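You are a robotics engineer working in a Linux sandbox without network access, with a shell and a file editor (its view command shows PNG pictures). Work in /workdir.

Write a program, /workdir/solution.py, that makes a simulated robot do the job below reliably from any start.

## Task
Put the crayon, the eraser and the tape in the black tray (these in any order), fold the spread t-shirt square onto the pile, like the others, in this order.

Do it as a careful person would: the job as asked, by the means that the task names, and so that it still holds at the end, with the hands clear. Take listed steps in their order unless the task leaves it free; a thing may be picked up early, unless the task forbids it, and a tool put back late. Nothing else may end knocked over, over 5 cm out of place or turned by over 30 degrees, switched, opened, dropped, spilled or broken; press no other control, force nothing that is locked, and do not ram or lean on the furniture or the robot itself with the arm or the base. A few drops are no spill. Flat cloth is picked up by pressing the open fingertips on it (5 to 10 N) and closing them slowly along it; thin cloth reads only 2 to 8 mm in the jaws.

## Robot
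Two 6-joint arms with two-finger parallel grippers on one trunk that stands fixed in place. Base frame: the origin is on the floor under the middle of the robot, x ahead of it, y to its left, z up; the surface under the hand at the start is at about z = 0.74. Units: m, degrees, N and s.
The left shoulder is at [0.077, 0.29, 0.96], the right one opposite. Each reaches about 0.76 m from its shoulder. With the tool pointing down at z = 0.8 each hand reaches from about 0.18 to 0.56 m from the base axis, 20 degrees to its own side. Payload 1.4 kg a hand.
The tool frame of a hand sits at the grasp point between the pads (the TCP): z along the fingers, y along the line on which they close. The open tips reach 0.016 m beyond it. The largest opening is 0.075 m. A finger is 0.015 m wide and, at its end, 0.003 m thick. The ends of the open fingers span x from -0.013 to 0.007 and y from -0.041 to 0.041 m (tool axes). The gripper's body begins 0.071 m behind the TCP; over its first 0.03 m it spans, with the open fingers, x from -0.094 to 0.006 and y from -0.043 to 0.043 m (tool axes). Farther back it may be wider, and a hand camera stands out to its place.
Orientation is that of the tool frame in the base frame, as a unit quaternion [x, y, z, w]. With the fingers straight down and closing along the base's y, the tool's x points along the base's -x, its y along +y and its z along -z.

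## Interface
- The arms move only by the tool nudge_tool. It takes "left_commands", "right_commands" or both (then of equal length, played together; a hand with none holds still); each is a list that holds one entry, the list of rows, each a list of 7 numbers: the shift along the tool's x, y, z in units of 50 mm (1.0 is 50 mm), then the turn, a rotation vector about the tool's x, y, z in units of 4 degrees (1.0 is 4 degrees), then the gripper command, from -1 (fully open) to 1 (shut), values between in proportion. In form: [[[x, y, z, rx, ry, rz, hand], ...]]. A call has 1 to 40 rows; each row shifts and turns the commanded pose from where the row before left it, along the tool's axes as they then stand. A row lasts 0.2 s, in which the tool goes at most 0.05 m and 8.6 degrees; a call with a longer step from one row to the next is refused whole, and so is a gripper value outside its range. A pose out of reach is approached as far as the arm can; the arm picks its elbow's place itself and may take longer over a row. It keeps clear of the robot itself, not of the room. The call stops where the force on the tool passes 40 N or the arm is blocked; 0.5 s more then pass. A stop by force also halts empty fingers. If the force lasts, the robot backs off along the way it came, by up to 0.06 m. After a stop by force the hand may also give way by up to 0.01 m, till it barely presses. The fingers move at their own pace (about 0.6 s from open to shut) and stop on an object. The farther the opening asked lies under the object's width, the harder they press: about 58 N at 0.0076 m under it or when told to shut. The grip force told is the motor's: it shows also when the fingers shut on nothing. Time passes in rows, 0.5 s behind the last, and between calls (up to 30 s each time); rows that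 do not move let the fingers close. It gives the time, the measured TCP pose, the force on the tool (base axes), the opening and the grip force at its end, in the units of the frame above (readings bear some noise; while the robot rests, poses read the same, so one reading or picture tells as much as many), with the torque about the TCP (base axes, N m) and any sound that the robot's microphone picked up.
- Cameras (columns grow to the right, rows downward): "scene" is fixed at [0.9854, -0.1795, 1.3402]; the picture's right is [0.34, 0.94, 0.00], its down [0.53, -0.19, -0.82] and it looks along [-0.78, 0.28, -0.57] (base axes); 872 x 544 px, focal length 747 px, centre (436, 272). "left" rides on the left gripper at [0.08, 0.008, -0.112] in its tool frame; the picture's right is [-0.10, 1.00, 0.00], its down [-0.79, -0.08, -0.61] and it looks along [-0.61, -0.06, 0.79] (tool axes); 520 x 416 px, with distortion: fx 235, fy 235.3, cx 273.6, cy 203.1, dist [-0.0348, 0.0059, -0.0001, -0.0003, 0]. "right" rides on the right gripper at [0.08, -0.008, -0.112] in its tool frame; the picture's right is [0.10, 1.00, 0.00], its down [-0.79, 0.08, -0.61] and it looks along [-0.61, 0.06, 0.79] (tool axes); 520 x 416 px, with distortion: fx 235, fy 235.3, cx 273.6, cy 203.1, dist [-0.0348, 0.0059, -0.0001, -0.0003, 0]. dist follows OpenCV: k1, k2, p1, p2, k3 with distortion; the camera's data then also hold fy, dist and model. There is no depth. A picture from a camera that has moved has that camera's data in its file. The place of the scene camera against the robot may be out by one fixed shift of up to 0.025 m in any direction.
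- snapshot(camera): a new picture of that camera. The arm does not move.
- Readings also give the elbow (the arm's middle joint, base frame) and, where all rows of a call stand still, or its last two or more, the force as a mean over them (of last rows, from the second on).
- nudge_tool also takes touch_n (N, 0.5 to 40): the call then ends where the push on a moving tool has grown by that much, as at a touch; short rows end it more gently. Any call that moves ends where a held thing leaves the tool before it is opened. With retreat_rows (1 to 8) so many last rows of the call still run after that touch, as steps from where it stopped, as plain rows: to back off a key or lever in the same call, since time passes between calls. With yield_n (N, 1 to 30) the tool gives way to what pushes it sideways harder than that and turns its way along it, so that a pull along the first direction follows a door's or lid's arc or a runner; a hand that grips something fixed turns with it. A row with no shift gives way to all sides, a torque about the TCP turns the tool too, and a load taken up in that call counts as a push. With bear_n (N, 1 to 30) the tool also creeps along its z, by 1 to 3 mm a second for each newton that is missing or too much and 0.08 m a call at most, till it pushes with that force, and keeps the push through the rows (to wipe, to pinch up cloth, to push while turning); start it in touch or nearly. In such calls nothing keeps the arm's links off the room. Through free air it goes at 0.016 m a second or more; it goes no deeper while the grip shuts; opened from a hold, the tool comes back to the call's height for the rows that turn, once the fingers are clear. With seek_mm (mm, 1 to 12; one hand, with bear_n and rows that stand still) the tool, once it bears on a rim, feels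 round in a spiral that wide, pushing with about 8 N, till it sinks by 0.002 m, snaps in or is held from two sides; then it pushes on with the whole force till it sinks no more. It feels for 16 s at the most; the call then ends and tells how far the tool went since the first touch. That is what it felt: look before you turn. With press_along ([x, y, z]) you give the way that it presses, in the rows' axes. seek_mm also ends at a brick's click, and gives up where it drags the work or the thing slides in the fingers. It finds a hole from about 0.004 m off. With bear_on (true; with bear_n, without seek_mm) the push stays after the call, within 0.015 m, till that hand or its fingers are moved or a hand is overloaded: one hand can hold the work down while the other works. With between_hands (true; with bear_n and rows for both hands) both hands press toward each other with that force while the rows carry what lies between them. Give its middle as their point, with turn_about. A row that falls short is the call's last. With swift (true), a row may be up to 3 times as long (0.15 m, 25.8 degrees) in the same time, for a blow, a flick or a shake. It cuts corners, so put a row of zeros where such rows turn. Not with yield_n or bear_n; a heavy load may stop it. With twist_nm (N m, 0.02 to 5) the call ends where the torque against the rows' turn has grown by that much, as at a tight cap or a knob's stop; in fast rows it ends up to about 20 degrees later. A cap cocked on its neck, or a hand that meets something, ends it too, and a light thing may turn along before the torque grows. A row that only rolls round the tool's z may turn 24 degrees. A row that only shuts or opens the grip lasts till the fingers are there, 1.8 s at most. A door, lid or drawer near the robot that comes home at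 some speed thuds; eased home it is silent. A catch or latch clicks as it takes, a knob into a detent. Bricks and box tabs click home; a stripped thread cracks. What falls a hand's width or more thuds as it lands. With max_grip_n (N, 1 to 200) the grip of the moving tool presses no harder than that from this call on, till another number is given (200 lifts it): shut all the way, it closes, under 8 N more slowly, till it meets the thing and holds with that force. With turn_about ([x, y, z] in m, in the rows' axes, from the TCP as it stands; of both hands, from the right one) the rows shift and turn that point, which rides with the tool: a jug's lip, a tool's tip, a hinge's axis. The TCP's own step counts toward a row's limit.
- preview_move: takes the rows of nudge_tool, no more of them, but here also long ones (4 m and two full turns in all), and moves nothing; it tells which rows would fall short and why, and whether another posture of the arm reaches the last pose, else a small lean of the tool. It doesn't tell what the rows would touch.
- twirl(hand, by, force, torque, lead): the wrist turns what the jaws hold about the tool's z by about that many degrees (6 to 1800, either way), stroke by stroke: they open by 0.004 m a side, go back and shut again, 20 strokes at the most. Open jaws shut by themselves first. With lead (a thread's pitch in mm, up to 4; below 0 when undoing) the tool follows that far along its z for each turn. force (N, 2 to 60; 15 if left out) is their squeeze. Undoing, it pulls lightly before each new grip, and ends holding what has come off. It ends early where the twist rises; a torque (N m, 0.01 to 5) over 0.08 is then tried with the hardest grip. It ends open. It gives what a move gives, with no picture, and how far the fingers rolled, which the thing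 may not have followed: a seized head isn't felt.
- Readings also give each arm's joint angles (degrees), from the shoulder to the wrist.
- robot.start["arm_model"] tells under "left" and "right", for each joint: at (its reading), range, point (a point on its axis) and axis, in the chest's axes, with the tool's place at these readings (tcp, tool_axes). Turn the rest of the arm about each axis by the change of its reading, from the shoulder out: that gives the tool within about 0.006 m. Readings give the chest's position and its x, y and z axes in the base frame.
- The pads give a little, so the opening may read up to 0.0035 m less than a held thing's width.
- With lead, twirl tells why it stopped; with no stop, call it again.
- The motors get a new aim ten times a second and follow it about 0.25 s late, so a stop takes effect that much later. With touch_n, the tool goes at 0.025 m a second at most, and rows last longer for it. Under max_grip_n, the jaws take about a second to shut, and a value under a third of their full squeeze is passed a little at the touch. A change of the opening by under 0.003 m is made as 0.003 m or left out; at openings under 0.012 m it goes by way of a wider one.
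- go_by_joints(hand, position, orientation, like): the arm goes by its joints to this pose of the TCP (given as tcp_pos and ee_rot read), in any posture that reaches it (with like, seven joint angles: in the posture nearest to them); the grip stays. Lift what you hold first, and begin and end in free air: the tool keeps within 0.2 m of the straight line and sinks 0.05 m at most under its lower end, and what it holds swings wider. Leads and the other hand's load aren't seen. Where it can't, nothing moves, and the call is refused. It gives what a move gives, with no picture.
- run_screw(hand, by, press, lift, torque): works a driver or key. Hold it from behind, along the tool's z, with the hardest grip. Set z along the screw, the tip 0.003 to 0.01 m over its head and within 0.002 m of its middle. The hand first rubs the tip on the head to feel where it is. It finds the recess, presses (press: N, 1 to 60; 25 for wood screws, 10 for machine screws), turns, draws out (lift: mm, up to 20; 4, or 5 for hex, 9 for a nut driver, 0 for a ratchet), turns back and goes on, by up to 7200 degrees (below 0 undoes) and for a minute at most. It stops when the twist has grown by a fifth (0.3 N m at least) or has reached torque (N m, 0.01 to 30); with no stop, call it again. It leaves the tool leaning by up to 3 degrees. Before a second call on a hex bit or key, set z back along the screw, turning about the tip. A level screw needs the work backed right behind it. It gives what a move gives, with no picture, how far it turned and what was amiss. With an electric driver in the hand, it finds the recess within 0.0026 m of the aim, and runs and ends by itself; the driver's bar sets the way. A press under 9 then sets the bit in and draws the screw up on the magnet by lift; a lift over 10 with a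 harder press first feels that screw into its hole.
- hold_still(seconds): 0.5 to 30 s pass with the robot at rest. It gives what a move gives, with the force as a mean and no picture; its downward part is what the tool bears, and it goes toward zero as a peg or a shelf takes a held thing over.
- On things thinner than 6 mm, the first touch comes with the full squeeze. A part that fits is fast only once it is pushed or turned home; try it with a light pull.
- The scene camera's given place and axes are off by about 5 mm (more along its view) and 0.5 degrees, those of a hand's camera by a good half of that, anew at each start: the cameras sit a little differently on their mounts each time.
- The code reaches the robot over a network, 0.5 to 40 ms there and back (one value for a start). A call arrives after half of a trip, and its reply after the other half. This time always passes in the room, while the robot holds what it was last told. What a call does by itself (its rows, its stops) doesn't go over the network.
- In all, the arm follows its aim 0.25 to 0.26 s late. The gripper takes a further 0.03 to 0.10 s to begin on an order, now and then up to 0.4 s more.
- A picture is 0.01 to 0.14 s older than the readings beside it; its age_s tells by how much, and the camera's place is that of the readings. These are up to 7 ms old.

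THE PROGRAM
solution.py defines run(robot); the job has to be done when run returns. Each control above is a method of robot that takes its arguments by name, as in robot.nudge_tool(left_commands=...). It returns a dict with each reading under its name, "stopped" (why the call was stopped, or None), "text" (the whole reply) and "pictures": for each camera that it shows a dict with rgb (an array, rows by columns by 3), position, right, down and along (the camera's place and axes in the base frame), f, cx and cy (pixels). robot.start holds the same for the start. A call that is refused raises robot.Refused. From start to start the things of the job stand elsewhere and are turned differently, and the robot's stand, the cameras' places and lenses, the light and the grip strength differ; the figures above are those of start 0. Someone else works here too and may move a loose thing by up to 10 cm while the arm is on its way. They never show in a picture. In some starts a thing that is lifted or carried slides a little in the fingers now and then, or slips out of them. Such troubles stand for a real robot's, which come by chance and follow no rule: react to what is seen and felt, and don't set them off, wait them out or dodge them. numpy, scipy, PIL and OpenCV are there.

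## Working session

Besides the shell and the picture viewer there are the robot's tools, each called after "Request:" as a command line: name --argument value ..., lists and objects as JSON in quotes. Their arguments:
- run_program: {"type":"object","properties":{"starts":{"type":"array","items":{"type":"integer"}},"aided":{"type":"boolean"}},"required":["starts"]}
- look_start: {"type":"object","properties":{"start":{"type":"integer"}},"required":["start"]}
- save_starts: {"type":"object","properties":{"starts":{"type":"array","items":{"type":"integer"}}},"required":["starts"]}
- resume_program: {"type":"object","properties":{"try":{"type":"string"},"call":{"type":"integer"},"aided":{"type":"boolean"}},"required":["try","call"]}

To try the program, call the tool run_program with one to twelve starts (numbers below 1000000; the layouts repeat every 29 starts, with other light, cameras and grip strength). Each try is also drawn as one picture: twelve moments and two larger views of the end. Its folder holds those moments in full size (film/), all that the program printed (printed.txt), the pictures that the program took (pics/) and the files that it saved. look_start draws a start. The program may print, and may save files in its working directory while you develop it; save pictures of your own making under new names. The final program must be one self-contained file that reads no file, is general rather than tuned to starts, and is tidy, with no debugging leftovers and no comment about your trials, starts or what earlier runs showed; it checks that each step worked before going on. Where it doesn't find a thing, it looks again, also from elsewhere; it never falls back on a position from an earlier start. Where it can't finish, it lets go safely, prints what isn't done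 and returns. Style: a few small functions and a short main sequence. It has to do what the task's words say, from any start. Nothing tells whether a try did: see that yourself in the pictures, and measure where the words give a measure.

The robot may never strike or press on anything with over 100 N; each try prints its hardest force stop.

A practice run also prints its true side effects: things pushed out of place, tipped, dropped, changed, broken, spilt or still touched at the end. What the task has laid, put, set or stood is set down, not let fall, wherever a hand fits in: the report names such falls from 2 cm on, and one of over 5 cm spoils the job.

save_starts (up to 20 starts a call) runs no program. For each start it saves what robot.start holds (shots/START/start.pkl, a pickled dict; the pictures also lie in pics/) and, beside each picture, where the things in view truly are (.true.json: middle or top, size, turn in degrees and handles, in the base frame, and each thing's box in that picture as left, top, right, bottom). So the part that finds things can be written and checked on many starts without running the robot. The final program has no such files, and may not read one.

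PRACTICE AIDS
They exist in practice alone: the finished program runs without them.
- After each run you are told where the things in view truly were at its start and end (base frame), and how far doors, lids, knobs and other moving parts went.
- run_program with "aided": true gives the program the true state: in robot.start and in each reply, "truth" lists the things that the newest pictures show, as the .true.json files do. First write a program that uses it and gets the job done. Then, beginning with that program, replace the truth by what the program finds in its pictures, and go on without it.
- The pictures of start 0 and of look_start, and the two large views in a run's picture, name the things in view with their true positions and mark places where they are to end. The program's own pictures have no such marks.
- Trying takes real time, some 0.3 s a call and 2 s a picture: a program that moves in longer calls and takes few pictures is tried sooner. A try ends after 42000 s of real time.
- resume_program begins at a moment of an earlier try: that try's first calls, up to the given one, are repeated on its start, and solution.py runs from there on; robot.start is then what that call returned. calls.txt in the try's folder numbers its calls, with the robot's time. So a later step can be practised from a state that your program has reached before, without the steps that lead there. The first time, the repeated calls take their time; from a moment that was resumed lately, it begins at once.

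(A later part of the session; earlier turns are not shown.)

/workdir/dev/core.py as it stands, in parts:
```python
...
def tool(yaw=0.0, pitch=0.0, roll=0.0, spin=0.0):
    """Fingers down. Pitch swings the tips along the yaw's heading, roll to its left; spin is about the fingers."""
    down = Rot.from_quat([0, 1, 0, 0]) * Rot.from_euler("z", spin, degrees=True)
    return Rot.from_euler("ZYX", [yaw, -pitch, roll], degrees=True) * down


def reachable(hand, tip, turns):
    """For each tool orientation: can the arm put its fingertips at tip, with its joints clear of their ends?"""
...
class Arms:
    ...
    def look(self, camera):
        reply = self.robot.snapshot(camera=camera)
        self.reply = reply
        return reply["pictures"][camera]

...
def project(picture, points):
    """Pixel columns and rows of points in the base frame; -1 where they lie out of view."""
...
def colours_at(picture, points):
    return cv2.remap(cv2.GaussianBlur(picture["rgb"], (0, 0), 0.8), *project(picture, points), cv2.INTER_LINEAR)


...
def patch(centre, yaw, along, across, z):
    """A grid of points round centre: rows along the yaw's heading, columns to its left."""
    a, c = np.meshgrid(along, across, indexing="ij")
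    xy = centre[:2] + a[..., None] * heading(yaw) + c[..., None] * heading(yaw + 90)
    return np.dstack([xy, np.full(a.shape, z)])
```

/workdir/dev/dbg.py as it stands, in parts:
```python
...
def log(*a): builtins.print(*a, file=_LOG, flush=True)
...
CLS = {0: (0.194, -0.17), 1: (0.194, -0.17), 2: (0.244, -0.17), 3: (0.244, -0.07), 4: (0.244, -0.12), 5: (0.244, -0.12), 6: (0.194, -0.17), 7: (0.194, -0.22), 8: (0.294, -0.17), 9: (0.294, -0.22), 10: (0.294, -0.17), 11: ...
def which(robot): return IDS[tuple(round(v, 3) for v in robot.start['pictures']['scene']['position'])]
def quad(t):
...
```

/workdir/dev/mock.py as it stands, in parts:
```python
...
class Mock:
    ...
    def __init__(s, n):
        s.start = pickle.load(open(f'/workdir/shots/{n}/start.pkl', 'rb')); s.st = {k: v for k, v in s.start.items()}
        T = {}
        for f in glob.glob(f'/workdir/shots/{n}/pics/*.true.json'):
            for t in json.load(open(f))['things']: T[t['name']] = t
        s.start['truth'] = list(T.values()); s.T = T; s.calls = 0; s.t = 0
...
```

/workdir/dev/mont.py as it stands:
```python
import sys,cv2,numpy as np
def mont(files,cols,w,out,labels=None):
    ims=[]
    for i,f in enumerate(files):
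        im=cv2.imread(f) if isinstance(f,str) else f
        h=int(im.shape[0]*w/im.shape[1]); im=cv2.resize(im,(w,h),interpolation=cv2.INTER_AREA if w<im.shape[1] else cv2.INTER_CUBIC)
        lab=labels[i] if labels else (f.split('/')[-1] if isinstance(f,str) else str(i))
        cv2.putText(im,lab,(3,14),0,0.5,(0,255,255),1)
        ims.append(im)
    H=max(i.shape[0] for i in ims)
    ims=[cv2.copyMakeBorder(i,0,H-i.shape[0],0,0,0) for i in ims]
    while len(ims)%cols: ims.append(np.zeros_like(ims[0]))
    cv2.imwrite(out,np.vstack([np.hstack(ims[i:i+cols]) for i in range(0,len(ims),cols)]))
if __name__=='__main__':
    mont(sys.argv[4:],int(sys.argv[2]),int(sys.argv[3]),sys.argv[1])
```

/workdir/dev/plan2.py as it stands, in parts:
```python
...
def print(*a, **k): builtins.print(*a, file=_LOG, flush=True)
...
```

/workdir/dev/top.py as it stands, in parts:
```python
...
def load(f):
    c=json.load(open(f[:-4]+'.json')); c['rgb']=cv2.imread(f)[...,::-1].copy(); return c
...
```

```bash
cd /workdir; cat > dev/t3.py <<'E'
exec(open('/workdir/dev/core.py').read())
def rho_range(hand,tip,yaw,roll,spin):
    rs=np.arange(-60,91,3)
    R=Rot.concatenate([tool(yaw,r,roll,spin) for r in rs]); ok=reachable(hand,np.array(tip),R)
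    return (int(rs[ok].min()),int(rs[ok].max())) if ok.any() else None
LAY=[(0.225,0.255),(0.205,0.225),(0.11,0.13),(0.035,0.05),(0,0.02)]
for hx in (.194,.244,.294):
  for yl in (-.23,-.2):
    for lam in (25,35,45,50):
        x0=hx+.016+.02
        print(hx,yl,'L',lam,'pinch',rho_range('left',[max(.215,hx)+.22,.02,.735],-5,-lam,90),[rho_range('left',[x0+s,yl,.781+h],0,-lam,90) for s,h in LAY])
  for lam,sp in ((15,90),(25,90),(25,-90),(15,75)):
        print(hx,'R',lam,sp,'pinch',rho_range('right',[max(.215,hx)+.21,-.125,.735],-5,lam,sp),[rho_range('right',[x0+s,-.38,.781+h],0,lam,sp) for s,h in LAY])
E
python3 dev/t3.py
```

```text
0.194 -0.23 L 25 pinch (-24, 66) [(60, 90), (54, 90), (24, 90), (-6, 90), (-18, 90)]
0.194 -0.23 L 35 pinch (-27, 60) [(48, 90), (39, 90), (3, 90), (-30, 90), (-48, 90)]
0.194 -0.23 L 45 pinch (-33, 57) [(36, 90), (27, 90), (-18, 90), (-60, 90), (-60, 90)]
0.194 -0.23 L 50 pinch (-36, 57) [(30, 90), (21, 90), (-30, 90), (-60, 90), (-60, 87)]
0.194 -0.2 L 25 pinch (-24, 66) [(51, 90), (45, 90), (12, 90), (-21, 90), (-33, 90)]
0.194 -0.2 L 35 pinch (-27, 60) [(39, 90), (33, 90), (-6, 90), (-42, 90), (-60, 90)]
0.194 -0.2 L 45 pinch (-33, 57) [(30, 90), (18, 90), (-27, 90), (-60, 87), (-60, 84)]
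0.194 -0.2 L 50 pinch (-36, 57) [(24, 90), (12, 90), (-45, 90), (-60, 84), (-60, 81)]
0.194 R 15 90 pinch (-36, 54) [(18, 90), (12, 90), (-15, 81), (-39, 78), (-51, 90)]
0.194 R 25 90 pinch (-39, 54) [(21, 90), (15, 90), (-12, 84), (-36, 81), (-48, 90)]
0.194 R 25 -90 pinch (-33, 57) [(21, 90), (15, 90), (-9, -3), (-36, 90), (-48, 90)]
0.194 R 15 75 pinch (-33, 57) [(18, 90), (12, 90), (-15, 84), (-39, 78), (-51, 90)]
0.244 -0.23 L 25 pinch (-15, 69) [(69, 90), (60, 90), (33, 90), (6, 90), (-6, 90)]
0.244 -0.23 L 35 pinch (-21, 63) [(57, 90), (48, 90), (15, 90), (-15, 90), (-27, 90)]
0.244 -0.23 L 45 pinch (-27, 63) [(48, 90), (39, 90), (0, 90), (-39, 90), (-60, 90)]
0.244 -0.23 L 50 pinch (-27, 60) [(42, 90), (33, 90), (-9, 90), (-60, 90), (-60, 87)]
0.244 -0.2 L 25 pinch (-15, 69) [(60, 90), (51, 90), (21, 90), (-6, 90), (-18, 90)]
0.244 -0.2 L 35 pinch (-21, 63) [(48, 90), (42, 90), (6, 90), (-24, 90), (-39, 90)]
0.244 -0.2 L 45 pinch (-27, 63) [(39, 90), (30, 90), (-9, 90), (-51, 87), (-60, 84)]
0.244 -0.2 L 50 pinch (-27, 60) [(36, 90), (24, 90), (-21, 90), (-60, 87), (-60, 81)]
0.244 R 15 90 pinch (-30, 57) [(21, 90), (15, 90), (-9, 81), (-33, 78), (-42, 78)]
0.244 R 25 90 pinch (-36, 57) [(24, 90), (18, 90), (-6, 84), (-30, 78), (-39, 78)]
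0.244 R 25 -90 pinch (-30, 60) [(21, 90), (15, 90), (-6, 75), (-30, -9), (-39, -15)]
0.244 R 15 75 pinch (-30, 60) [(21, 90), (15, 90), (-9, 84), (-33, 78), (-42, 81)]
0.294 -0.23 L 25 pinch (-6, 72) [(81, 90), (69, 90), (42, 90), (18, 90), (6, 90)]
0.294 -0.23 L 35 pinch (-9, 69) [(69, 90), (60, 90), (27, 90), (0, 90), (-12, 90)]
0.294 -0.23 L 45 pinch (-12, 69) [(60, 90), (51, 90), (12, 90), (-18, 90), (-33, 90)]
0.294 -0.23 L 50 pinch (-15, 69) [(57, 90), (45, 90), (6, 90), (-30, 90), (-48, 90)]
0.294 -0.2 L 25 pinch (-6, 72) [(69, 90), (60, 90), (30, 90), (6, 90), (-6, 90)]
0.294 -0.2 L 35 pinch (-9, 69) [(60, 90), (51, 90), (18, 90), (-9, 90), (-24, 90)]
0.294 -0.2 L 45 pinch (-12, 69) [(51, 90), (42, 90), (3, 90), (-27, 90), (-42, 87)]
0.294 -0.2 L 50 pinch (-15, 69) [(48, 90), (36, 90), (-3, 90), (-39, 90), (-60, 84)]
0.294 R 15 90 pinch (-21, 63) [(27, 90), (21, 90), (-3, 84), (-24, 75), (-36, 75)]
0.294 R 25 90 pinch (-24, 63) [(30, 90), (24, 90), (0, 84), (-24, 81), (-33, 81)]
0.294 R 25 -90 pinch (-18, 66) [(27, 90), (21, 90), (-3, 81), (-21, 3), (-33, -6)]
0.294 R 15 75 pinch (-18, 66) [(27, 90), (21, 90), (-3, 84), (-24, 75), (-33, 75)]
```

```bash
cd /workdir
for s in 6 7 20 23 24 26 2 14; do echo "== $s"; grep -n -i -E "reach|meet|short" runs/009_start$s/log.txt | cut -c1-330 | head -4; done; grep -n -A22 "def best" dev/lib0.py; grep -n -A25 "def follow" dev/lib0.py; sed -n 1,40p runs/009_start20/log.txt | cut -c1-220
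```

```text
== 6
13:   NOTE left hand out of reach, approached as far as the arm can: row 12 (row 12: the arm would meet the robot's body; short by 0.01 m and 1.0 degrees)
19:   NOTE right hand out of reach, approached as far as the arm can: row 8 (row 8: joint 4, 6 at its end (1 is at the shoulder); short by 0.008 m and 0.0 degrees)
28:   NOTE right hand out of reach, approached as far as the arm can: row 9 (row 9: joint 4 at its end (1 is at the shoulder); short by 0.018 m and 7.0 degrees)
== 7
13:   NOTE left hand out of reach, approached as far as the arm can: row 13 (row 13: the arm would meet the robot's body; short by 0.018 m and 2.0 degrees)
20:   NOTE left hand out of reach, approached as far as the arm can: row 9 (row 9: joint 4 at its end (1 is at the shoulder); short by 0.01 m and 0.0 degrees) | right hand out of reach, approached as far as the arm can: row 9 (row 9: joint 4 at its end (1 is at the shoulder); short by 0.027 m and 0.0 degrees)
34:   NOTE left hand out of reach, approached as far as the arm can: row 17 (row 17: the arm would meet the robot's body; short by 0.019 m and 1.0 degrees)
38:   NOTE left hand out of reach, approached as far as the arm can: row 1 (row 1: the arm would meet the robot's body; short by 0.016 m and 0.0 degrees)
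== 20
13:   NOTE left hand out of reach, approached as far as the arm can: row 12 (row 12: the arm would meet the robot's body; short by 0.01 m and 1.0 degrees)
20:   NOTE left hand out of reach, approached as far as the arm can: row 9 (row 9: joint 4 at its end (1 is at the shoulder); short by 0.009 m and 0.0 degrees) | right hand out of reach, approached as far as the arm can: row 9 (row 9: joint 4 at its end (1 is at the shoulder); short by 0.01 m and 0.0 degrees)
36:   NOTE right hand out of reach, approached as far as the arm can: row 9 (row 9: joint 4 at its end (1 is at the shoulder); short by 0.008 m and 3.0 degrees)
== 23
13:   NOTE left hand out of reach, approached as far as the arm can: row 13 (row 13: the arm would meet the robot's body; short by 0.017 m and 2.0 degrees)
20:   NOTE right hand out of reach, approached as far as the arm can: row 9 (row 9: joint 4 at its end (1 is at the shoulder); short by 0.022 m and 0.0 degrees)
34:   NOTE left hand out of reach, approached as far as the arm can: row 17 (row 17: the arm would meet the robot's body; short by 0.015 m and 1.0 degrees)
38:   NOTE left hand out of reach, approached as far as the arm can: row 1 (row 1: the arm would meet the robot's body; short by 0.016 m and 0.0 degrees)
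== 24
13:   NOTE left hand out of reach, approached as far as the arm can: row 12 (row 12: the arm would meet the robot's body; short by 0.005 m and 1.0 degrees)
20:   NOTE right hand out of reach, approached as far as the arm can: row 8 (row 8: joint 4 at its end (1 is at the shoulder); short by 0.005 m and 0.0 degrees)
38:   NOTE right hand out of reach, approached as far as the arm can: row 9 (row 9: joint 4, 6 at its end (1 is at the shoulder); short by 0.029 m and 2.0 degrees)
47:   NOTE right hand out of reach, approached as far as the arm can: row 10 (row 10: joint 4 at its end (1 is at the shoulder); short by 0.02 m and 7.0 degrees)
== 26
13:   NOTE left hand out of reach, approached as far as the arm can: row 13 (row 13: the arm would meet the robot's body; short by 0.019 m and 2.0 degrees)
18:   NOTE right hand out of reach, approached as far as the arm can: row 6 (row 6: joint 6 at its end (1 is at the shoulder); short by 0.014 m and 3.0 degrees)
== 2
19:   NOTE left hand out of reach, approached as far as the arm can: row 9 (row 9: joint 4 at its end (1 is at the shoulder); short by 0.027 m and 0.0 degrees) | right hand out of reach, approached as far as the arm can: row 9 (row 9: joint 4 at its end (1 is at the shoulder); short by 0.032 m and 0.0 degrees)
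36:   NOTE right hand out of reach, approached as far as the arm can: row 7 (row 7: joint 4 at its end (1 is at the shoulder); short by 0.019 m and 6.0 degrees)
42:   NOTE right hand out of reach, approached as far as the arm can: row 2 (row 2: joint 4 at its end (1 is at the shoulder); short by 0.033 m and 3.0 degrees)
== 14
19:   NOTE left hand out of reach, approached as far as the arm can: row 9 (row 9: joint 4 at its end (1 is at the shoulder); short by 0.025 m and 0.0 degrees) | right hand out of reach, approached as far as the arm can: row 9 (row 9: joint 4 at its end (1 is at the shoulder); short by 0.028 m and 0.0 degrees)
35:   NOTE right hand out of reach, approached as far as the arm can: row 8 (row 8: joint 4 at its end (1 is at the shoulder); short by 0.008 m and 3.0 degrees)
104:def best(h, tip, yaw, p0=0, r0=0, rolls=range(-70, 71, 2), pitches=range(-30, 91, 2), elbow=35):
105-    for _, p, r in sorted(((p - p0) ** 2 + (r - r0) ** 2, p, r) for p in pitches for r in rolls):
106-        if feasible(h, *T(tip, tool(yaw, p, r))[:2], elbow=elbow): return tool(yaw, p, r)
107-    print('NO POSE', h, tip); return tool(yaw, p0, r0)
108-def shirt_truth(b, cam='scene'):
109-    r = b.r.snapshot(camera=cam)
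110-    for t in r['truth']:
111-        if t['name'] == 'orange t-shirt':
112-            print('   TRUTH', {k: v for k, v in t.items() if k not in ('box', 'name', 'corners')}); return t
113-def pinch(b, hs, rows=3, force=6):
114-    for h in hs:
115-        p, R = b.cmd[h]
116-        b.go(**{h: (p - [0, 0, 0.03],)}, step=0.005, touch_n=3); b.show('touch', [h])
117-        b.go(**{h: (None, None, 1)}, n=rows, bear_n=force, press_along=[float(v) for v in b.cmd[h][1].inv().apply([0, 0, -1])]); b.show('close', [h])
118-def follow(b, keys, step=0.03, **kw):
119-    """keys: list of dict hand -> (tip, R); straight between keys"""
120-    hs = list(keys[0]); cur = {h: (tip_of(b.cmd[h]), b.cmd[h][1]) for h in hs}; paths = {h: [] for h in hs}
121-    for k in keys:
122-        n = max(max(1, int(np.ceil(np.linalg.norm(k[h][0] - cur[h][0]) / step)), int(np.ceil(np.degrees((k[h][1] * cur[h][1].inv()).magnitude()) / 8))) for h in hs)
123-        for h in hs:
124-            sl = Slerp([0, 1], Rot.concatenate([cur[h][1], k[h][1]]))
125-            for t in np.arange(1, n + 1) / n:
126-                paths[h].append(T(cur[h][0] + (np.array(k[h][0]) - cur[h][0]) * t, sl(t), b.grip[h] if len(k[h]) < 3 else k[h][2]))
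118:def follow(b, keys, step=0.03, **kw):
119-    """keys: list of dict hand -> (tip, R); straight between keys"""
120-    hs = list(keys[0]); cur = {h: (tip_of(b.cmd[h]), b.cmd[h][1]) for h in hs}; paths = {h: [] for h in hs}
121-    for k in keys:
122-        n = max(max(1, int(np.ceil(np.linalg.norm(k[h][0] - cur[h][0]) / step)), int(np.ceil(np.degrees((k[h][1] * cur[h][1].inv()).magnitude()) / 8))) for h in hs)
123-        for h in hs:
124-            sl = Slerp([0, 1], Rot.concatenate([cur[h][1], k[h][1]]))
125-            for t in np.arange(1, n + 1) / n:
126-                paths[h].append(T(cur[h][0] + (np.array(k[h][0]) - cur[h][0]) * t, sl(t), b.grip[h] if len(k[h]) < 3 else k[h][2]))
127-            cur[h] = (np.array(k[h][0], float), k[h][1])
128-    return b.play(paths, **kw)
129-
130-def preview_keys(b, keys):
131-    args = {}
132-    for h in keys[0]:
133-        p0, R0 = b.cmd[h]; rows = []
134-        for k in keys:
135-            p, R, _ = T(*k[h][:2])
136-            rows.append([float(v) for v in [*(R0.inv().apply(p - p0) / 0.05), *((R0.inv() * R).as_rotvec(degrees=True) / 4), 1]]); p0, R0 = p, R
137-        args[h + '_commands'] = [rows]
138-    import re
139-    t = b.r.preview_move(**args)['text']
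140-    return ' | '.join(l[0] + ':' + '; '.join(re.findall(r'row \d+: [^;]*; short by [\d.]+ m', l)) if 'short' in l else 'ok' for l in t.split('\n'))
wall 1798653574.9728873
0.194 -0.12 D
close      t=8.1 l p=[ 0.2176 -0.0116  0.7582] err=[-1.4  0.9  3.2] rot=[-0.3  0.3  0. ] F=[2.6, -1.8, 9.8] op=0.0034 gf=37.3 stop= wall=191
pull       t=9.9 l p=[0.2192 0.     0.7923] err=[ 2.9  2.1 -5.8] rot=[ 0.5 -0.3  0.4] F=[1.3, -1.2, -0.8] op=0.003 gf=37.0 stop= wall=275
   TRUTH {'centre': [0.447, -0.117, 0.744], 'corners': [[0.185, -0.289, 0.742], [0.571, -0.391, 0.742], [0.569, 0.155, 0.742], [0.185, 0.029, 0.742]], 'top_z': 0.792, 'own_corners': [[0.185, 0.029, 0.742], [0.185, -0.289
shoulder [ 0.6307 -0.0104  0.757 ] 1.2457914391672087 39.99999999999999
close      t=16.5 r p=[ 0.6335 -0.007   0.7563] err=[ 7.1  1.8 -2. ] rot=[ 0.7 -2.6 -0.1] F=[-1.1, -0.4, 8.5] op=0.003 gf=36.6 stop= wall=599
frame (array([0.215, 0.01 , 0.745]), array([ 0.9848, -0.1736,  0.    ]), array([0.1736, 0.9848, 0.    ]), -10)
hang       t=19.4 l p=[ 0.2117 -0.029   1.1415] err=[ 2.7  1.4 -1.1] rot=[ 0.6 -0.4  1.1] F=[-1.4, 1.3, -4.2] op=0.003 gf=36.6 stop= wall=710
hang       t=19.4 r p=[ 0.5984 -0.1105  1.1216] err=[-10.7  -0.2 -18.3] rot=[0.1 0.9 0.7] F=[-1.7, 0.1, -3.0] op=0.003 gf=36.9 stop= wall=710
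turn       t=21.8 l p=[ 0.181  -0.1915  0.9761] err=[0.7 0.1 0.2] rot=[ 0.2 -0.2  0.3] F=[-0.9, 2.9, 0.4] op=0.003 gf=37.2 stop= wall=779
turn       t=21.8 r p=[ 0.5841 -0.2766  0.9876] err=[-1.6 -2.9  7. ] rot=[-0.  -0.  -0.3] F=[-0.3, 0.0, 1.0] op=0.003 gf=36.6 stop= wall=779
   NOTE left hand out of reach, approached as far as the arm can: row 12 (row 12: the arm would meet the robot's body; short by 0.01 m and 1.0 degrees)
down       t=24.7 l p=[ 0.2117 -0.0127  0.78  ] err=[0. 0. 0.] rot=[0. 0. 0.] F=[-0.9, -1.2, 2.1] op=0.003 gf=36.3 stop= wall=884
down       t=24.7 r p=[ 0.6184 -0.0801  0.7735] err=[0. 0. 0.] rot=[0. 0. 0.] F=[-1.3, -0.6, 2.4] op=0.003 gf=37.0 stop= wall=884
   TRUTH {'centre': [0.429, -0.148, 0.746], 'corners': [[0.623, -0.281, 0.746], [0.645, -0.071, 0.748], [0.19, -0.003, 0.749], [0.159, -0.217, 0.751]], 'top_z': 0.762, 'own_corners': [[0.179, -0.056, 0.742], [0.173, -0.1
   TRUTH {'centre': [0.429, -0.148, 0.746], 'corners': [[0.623, -0.281, 0.746], [0.645, -0.071, 0.748], [0.19, -0.003, 0.749], [0.159, -0.217, 0.751]], 'top_z': 0.762, 'own_corners': [[0.179, -0.056, 0.742], [0.173, -0.1
close      t=35.9 l p=[ 0.4297 -0.0549  0.7607] err=[ 0.3 -4.8  4.9] rot=[-1.1  0.1 -0.8] F=[-3.6, 2.8, 8.4] op=0.0023 gf=36.4 stop= wall=1115
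close      t=40.0 r p=[ 0.4054 -0.2271  0.7555] err=[-1.2  3.  -6.4] rot=[ 1.3 -0.5 -0.6] F=[0.4, -1.6, 11.1] op=0.0023 gf=37.1 stop= wall=1274
   NOTE left hand out of reach, approached as far as the arm can: row 9 (row 9: joint 4 at its end (1 is at the shoulder); short by 0.009 m and 0.0 degrees) | right hand out of reach, approached as far as the arm can: ro
lifted     t=42.3 l p=[ 0.4276 -0.0518  1.034 ] err=[ -2.1   3.1 -16.7] rot=[ 0.  -0.2 -0.7] F=[0.9, 0.8, -0.1] op=0.0023 gf=37.4 stop= wall=1345
lifted     t=42.3 r p=[ 0.4016 -0.2317  1.032 ] err=[ -3.8  -4.6 -13.5] rot=[ 0.7 -1.1 -0.7] F=[-2.4, 0.1, -2.6] op=0.0023 gf=36.8 stop= wall=1345
   TRUTH {'centre': [0.42, -0.151, 0.905], 'corners': [[0.453, -0.282, 0.835], [0.514, -0.042, 0.847], [0.392, -0.021, 0.791], [0.34, -0.256, 0.783]], 'top_z': 1.034, 'own_corners': [[0.435, -0.018, 0.781], [0.355, -0.27
pair [ 0.475  -0.3407  1.056 ] [ 0.475  -0.5073  1.056 ] dy 0.012 89.0
pair [ 0.45   -0.3527  1.026 ] [ 0.45   -0.5193  1.026 ] dy 0 85.0
pair [ 0.335  -0.3527  0.926 ] [ 0.335  -0.5193  0.926 ] dy 0 58.99999999999999
pair [ 0.255  -0.3527  0.836 ] [ 0.255  -0.5193  0.836 ] dy 0 48.99999999999999
pair [ 0.23   -0.3527  0.809 ] [ 0.23   -0.5193  0.809 ] dy 0 45.0
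pair [ 0.215  -0.3527  0.799 ] [ 0.215  -0.5193  0.799 ] dy 0 45.0
start      t=45.0 l p=[ 0.4663 -0.3292  1.0512] err=[-4.2  0.4 -4.6] rot=[ 0.8 -0.  -1. ] F=[2.3, -4.8, -0.8] op=0.0023 gf=35.4 stop= wall=1409
start      t=45.0 r p=[ 0.4651 -0.507   1.0677] err=[-5.8 -1.3  0.5] rot=[ 0.4 -0.7 -1.1] F=[-4.9, 2.7, -5.1] op=0.0023 gf=36.6 stop= wall=1409
   TRUTH {'centre': [0.479, -0.442, 0.936], 'corners': [[0.507, -0.585, 0.867], [0.55, -0.323, 0.874], [0.43, -0.325, 0.8], [0.424, -0.58, 0.822]], 'top_z': 1.068, 'own_corners': [[0.424, -0.333, 0.803], [0.434, -0.585, 
laid       t=48.9 l p=[ 0.2174 -0.3408  0.8076] err=[4.4 3.7 0.1] rot=[ 0.6 -0.3 -0.3] F=[-0.2, 3.7, 0.2] op=0.0023 gf=36.2 stop= wall=1516
laid       t=48.9 r p=[ 0.2165 -0.515   0.8043] err=[ 5.6  4.3 -6. ] rot=[ 0.3 -1.  -1.1] F=[0.6, -0.1, 2.1] op=0.0023 gf=36.4 stop= wall=1516
   TRUTH {'centre': [0.334, -0.441, 0.787], 'corners': [[0.219, -0.541, 0.797], [0.412, -0.591, 0.765], [0.399, -0.282, 0.757], [0.224, -0.327, 0.771]], 'top_z': 0.809, 'own_corners': [[0.416, -0.322, 0.771], [0.39, -0.5
   NOTE right hand out of reach, approached as far as the arm can: row 9 (row 9: joint 4 at its end (1 is at the shoulder); short by 0.008 m and 3.0 degrees)
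   TRUTH {'centre': [0.335, -0.441, 0.787], 'corners': [[0.218, -0.54, 0.801], [0.414, -0.59, 0.763], [0.407, -0.291, 0.762], [0.23, -0.328, 0.773]], 'top_z': 0.814, 'own_corners': [[0.416, -0.322, 0.771], [0.39, -0.539,
   TRUTH {'centre': [0.335, -0.441, 0.787], 'corners': [[0.218, -0.54, 0.801], [0.414, -0.59, 0.763], [0.407, -0.291, 0.762], [0.23, -0.328, 0.773]], 'top_z': 0.814, 'own_corners': [[0.416, -0.322, 0.771], [0.39, -0.539,
pile [ 0.332 -0.436] wall 1798655166.9758277
```

```bash
cd /workdir; cat > dev/t4.py <<'E'
import sys,json,glob,cv2,numpy as np; sys.path.insert(0,'dev')
from mont import mont
ims=[];lab=[]
for n in range(0,40,2):
    for cam in ('left','scene'):
        f=f'shots/{n}/pics/000_{cam}.png'; im=cv2.imread(f)
        for t in json.load(open(f[:-4]+'.true.json'))['things']:
            if t['name'] in('crayon','eraser','tape') and (cam=='left' or t['name']=='crayon'):
                l,tp,r,b=t['box']; cx,cy=(l+r)/2,(tp+b)/2; s=max(r-l,b-tp)*1.3+6
                M=np.array([[130/s,0,65-cx*130/s],[0,130/s,65-cy*130/s]])
                ims.append(cv2.warpAffine(im,M,(130,130),flags=cv2.INTER_CUBIC)); lab.append(f'{n}{cam[0]}')
mont(ims[:72],12,130,'dev/m1.png',lab)
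mont([f'shots/{n}/pics/000_left.png' for n in (0,1,7,12,17,18,22,25)],4,420,'dev/m2.png',[str(n) for n in (0,1,7,12,17,18,22,25)])
E
python3 dev/t4.py
```

```text
(no output)
```

View /workdir/dev/m1.png

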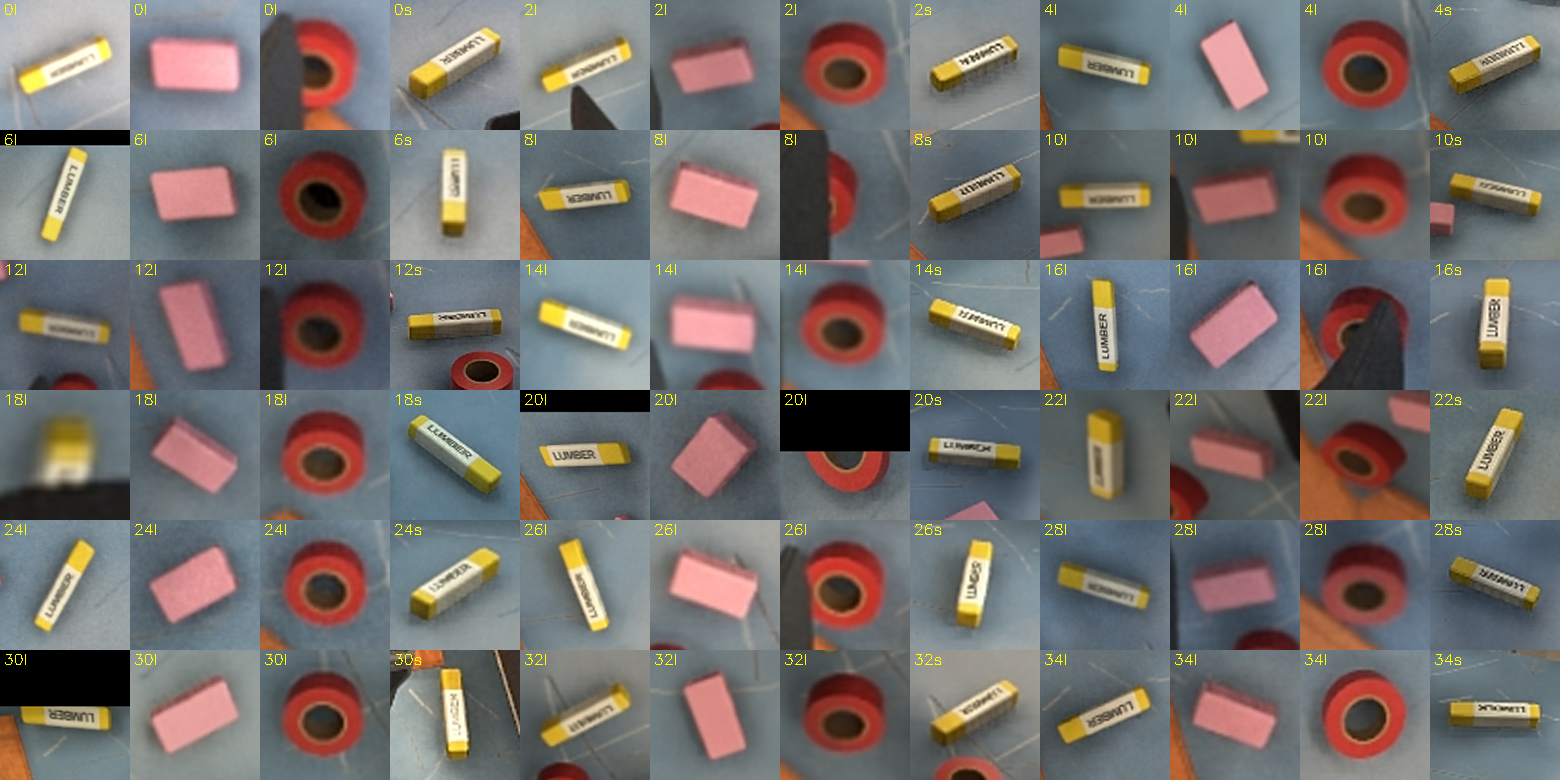

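View /workdir/dev/m2.png

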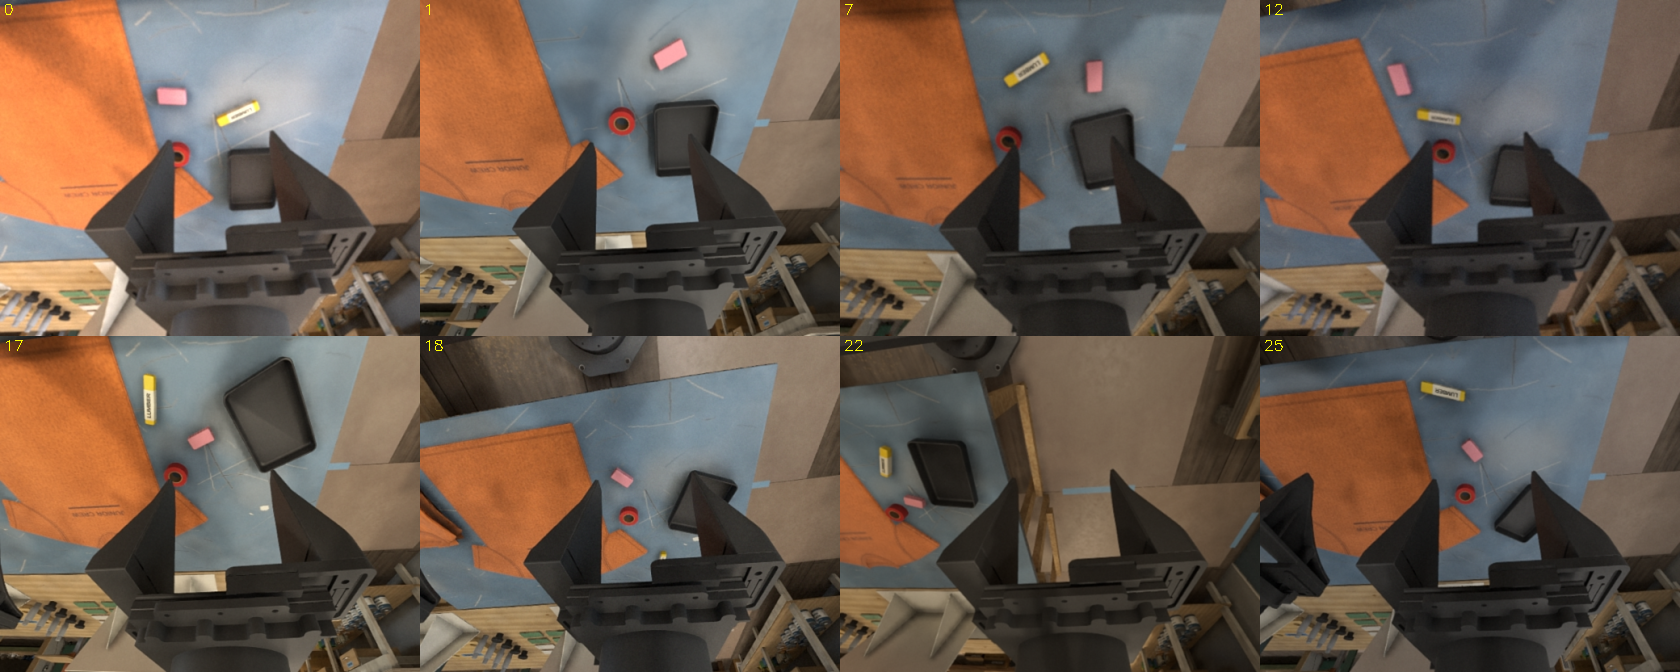

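```bash
cd /workdir; cat > dev/t5.py <<'E'
import sys,json,glob,cv2,numpy as np,pickle
out=np.full((700,1400,3),255,'u1')
cols={'crayon':(0,170,170),'eraser':(255,0,255),'tape':(0,0,255)}
rows=[]
for n in range(40):
    for cam in ('left','scene','right'):
        f=f'shots/{n}/pics/000_{cam}.png'; im=cv2.GaussianBlur(cv2.imread(f),(0,0),0.8)[...,::-1].astype(float)+3
        for t in json.load(open(f[:-4]+'.true.json'))['things']:
            if t['name'] in cols and cam!='right':
                l,tp,r,b=t['box']; p=im[max(tp,0):b,max(l,0):r].reshape(-1,3)
                if len(p)<100: continue
                a=np.log(p[:,0]/p[:,1]); c=np.log(p[:,1]/p[:,2])
                k={'crayon':(c>.45)&(a<.38),'eraser':(a>.15)&(c<.2),'tape':(a>.3)&(c<.3)}[t['name']]
                if k.sum()<25: continue
                rows.append((t['name'],n,cam,*np.percentile(a[k],[15,50,85]),*np.percentile(c[k],[15,50,85]),np.median(p[k].sum(1))))
for name in cols:
    R=[r for r in rows if r[0]==name]; A=np.array([r[3:] for r in R])
    print(name,len(R)); print(np.round(np.percentile(A,[0,5,50,95,100],axis=0),2))
    if name!='crayon':
        i=np.argsort(A[:,1]); print([(R[j][1],R[j][2][0],round(R[j][4],2)) for j in (*i[:4],*i[-4:])])
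exec(open('dev/core.py').read())
exec(open('dev/dbg.py').read().split('def which')[0].split('CLS =')[1].join(['CLS =','']))
S=[]
for n in range(40):
    s=pickle.load(open(f'shots/{n}/start.pkl','rb')); hx,cy=CLS[n%29]
    for cam in ('left','scene'):
        T={t['name']:t for t in json.load(open(f'shots/{n}/pics/000_{cam}.true.json'))['things']}
        pic=s['pictures'][cam]
        def st(c,r):
            g=np.arange(-r,r,r/6); p=colours_at(pic,patch(np.array(c),0,g,g,.744)).reshape(-1,3).astype(float); p=p[p.sum(1)>0]+3
            if len(p)<30: return [np.nan]*3
            return [np.median(np.log(p[:,0]/p[:,1])),np.median(np.log(p[:,1]/p[:,2])),np.median(p.sum(1))]
        tr=st(T['tray']['centre'],.035) if 'tray' in T else [np.nan]*3
        S.append(st([hx+.12,cy+.33],.09)+st([hx+.12,cy+.08],.06)+tr)
S=np.array(S); print('table, shirt, tray'); print(np.round(np.nanpercentile(S,[0,5,50,95,100],axis=0),2)); print('tray/table',np.round(np.nanpercentile(S[:,8]/S[:,2],[0,5,25,50,75,95,100]),2))
print({k:v for k,v in s['pictures']['left'].items() if k!='rgb'})
E
python3 dev/t5.py
```

```text
Traceback (most recent call last):
  File "/workdir/dev/t5.py", line 10, in <module>
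    l,tp,r,b=t['box']; p=im[max(tp,0):b,max(l,0):r].reshape(-1,3)
             ~^^^^^^^
KeyError: 'box'
```

```bash
cd /workdir; sed -i "s/if t\['name'\] in cols and cam!='right':/if t['name'] in cols and cam!='right' and 'box' in t:/" dev/t5.py; python3 dev/t5.py
```

```text
crayon 78
[[0.000e+00 4.000e-02 7.000e-02 5.500e-01 7.500e-01 9.600e-01 2.300e+02]
 [8.000e-02 1.200e-01 1.600e-01 5.600e-01 8.900e-01 1.200e+00 2.596e+02]
 [1.300e-01 1.800e-01 2.100e-01 6.100e-01 1.030e+00 1.370e+00 3.765e+02]
 [1.600e-01 2.200e-01 2.700e-01 6.800e-01 1.200e+00 1.550e+00 5.168e+02]
 [2.200e-01 2.600e-01 3.200e-01 7.100e-01 1.230e+00 1.610e+00 6.025e+02]]
eraser 80
[[ 2.0000e-01  2.2000e-01  3.2000e-01 -1.3000e-01 -9.0000e-02 -8.0000e-02
   2.9800e+02]
 [ 2.6000e-01  3.5000e-01  3.7000e-01 -1.0000e-01 -8.0000e-02 -7.0000e-02
   3.2918e+02]
 [ 3.0000e-01  4.4000e-01  4.6000e-01 -1.0000e-02  1.0000e-02  2.0000e-02
   4.3675e+02]
 [ 3.5000e-01  4.9000e-01  5.3000e-01  3.0000e-02  5.0000e-02  6.0000e-02
   5.8495e+02]
 [ 4.0000e-01  5.2000e-01  5.8000e-01  6.0000e-02  7.0000e-02  9.0000e-02
   6.5700e+02]]
[(30, 's', np.float64(0.22)), (18, 's', np.float64(0.3)), (27, 'l', np.float64(0.34)), (4, 'l', np.float64(0.34)), (31, 'l', np.float64(0.49)), (38, 'l', np.float64(0.5)), (29, 's', np.float64(0.52)), (39, 's', np.float64(0.52))]
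tape 80
[[ 3.600e-01  4.300e-01  8.700e-01 -1.000e-01  0.000e+00  1.100e-01
   1.530e+02]
 [ 4.400e-01  6.700e-01  9.900e-01 -8.000e-02  3.000e-02  1.500e-01
   1.808e+02]
 [ 5.500e-01  9.300e-01  1.170e+00  2.000e-02  1.200e-01  2.300e-01
   2.585e+02]
 [ 6.600e-01  1.100e+00  1.260e+00  7.000e-02  1.600e-01  2.600e-01
   3.385e+02]
 [ 7.600e-01  1.130e+00  1.300e+00  1.000e-01  2.000e-01  2.700e-01
   4.310e+02]]
[(19, 's', np.float64(0.43)), (23, 's', np.float64(0.55)), (18, 's', np.float64(0.65)), (28, 'l', np.float64(0.66)), (23, 'l', np.float64(1.1)), (36, 'l', np.float64(1.11)), (29, 's', np.float64(1.11)), (15, 'l', np.float64(1.13))]
table, shirt, tray
[[-2.0000e-01 -1.2000e-01  2.7900e+02  0.0000e+00  5.0000e-02  1.6150e+02
  -1.1000e-01 -3.0000e-02  1.0000e+02]
 [-1.2000e-01 -1.0000e-01  3.0592e+02  5.2000e-01  5.4000e-01  2.3492e+02
  -0.0000e+00 -0.0000e+00  1.4168e+02]
 [-6.0000e-02 -2.0000e-02  3.7425e+02  5.7000e-01  6.4000e-01  3.2500e+02
   6.0000e-02  8.0000e-02  2.0375e+02]
 [-2.0000e-02  4.0000e-02  4.7017e+02  6.3000e-01  7.2000e-01  4.1012e+02
   1.0000e-01  1.4000e-01  2.6707e+02]
 [-0.0000e+00  4.0000e-02  5.3450e+02  6.4000e-01  7.7000e-01  4.6800e+02
   2.5000e-01  1.7000e-01  2.9700e+02]]
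tray/table [0.34 0.41 0.46 0.53 0.61 0.7  0.77]
{'position': array([0.1722, 0.4747, 1.1326]), 'right': array([0.0931, 0.9956, 0.0086]), 'down': array([ 0.7861, -0.0789,  0.613 ]), 'along': array([ 0.611 , -0.0504, -0.7901]), 'f': 235.0, 'cx': 273.6, 'cy': 203.1, 'fy': 235.3, 'dist': array([-0.0348,  0.0059, -0.0001, -0.0003,  0.    ]), 'model': 'radial', 'age_s': 0.044}
```

```bash
cd /workdir; cat > dev/t6.py <<'E'
import sys,pickle; sys.path.insert(0,'dev')
from mont import mont
exec(open('dev/core.py').read())
def hand_outline(gap):
    finger=[(x,gap/2+y,z) for z,xs,ys in ((0.019,(-0.015,0.01),(-0.003,0.007)),(-0.01,(-0.025,0.011),(-0.003,0.016)),(-0.062,(-0.06,0.012),(-0.004,0.033))) for x in xs for y in ys]
    body=[(x,y,z) for x in (-0.1,0.016) for y in (-0.06,0.06) for z in (-0.055,-0.1)]
    return [np.array(finger),np.array(finger)*[1,-1,1],np.array(body)]
ims=[]
for n,h in ((0,'left'),(7,'left'),(12,'right'),(18,'left'),(25,'right'),(31,'left')):
    s=pickle.load(open(f'shots/{n}/start.pkl','rb')); pic=s['pictures'][h]; R=Rot.from_quat(s[h+'_ee_rot']); im=pic['rgb'][...,::-1].copy()
    for part in hand_outline(s[h+'_opening']):
        u,v=project(pic,R.apply(part)+s[h+'_tcp_pos']); k=u>-1
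        cv2.polylines(im,[cv2.convexHull(np.c_[u,v][(u!=-1)].astype(int))],True,(0,255,0),1)
    ims.append(im)
mont(ims,3,560,'dev/m1.png')
E
python3 dev/t6.py
```

```text
(no output)
```

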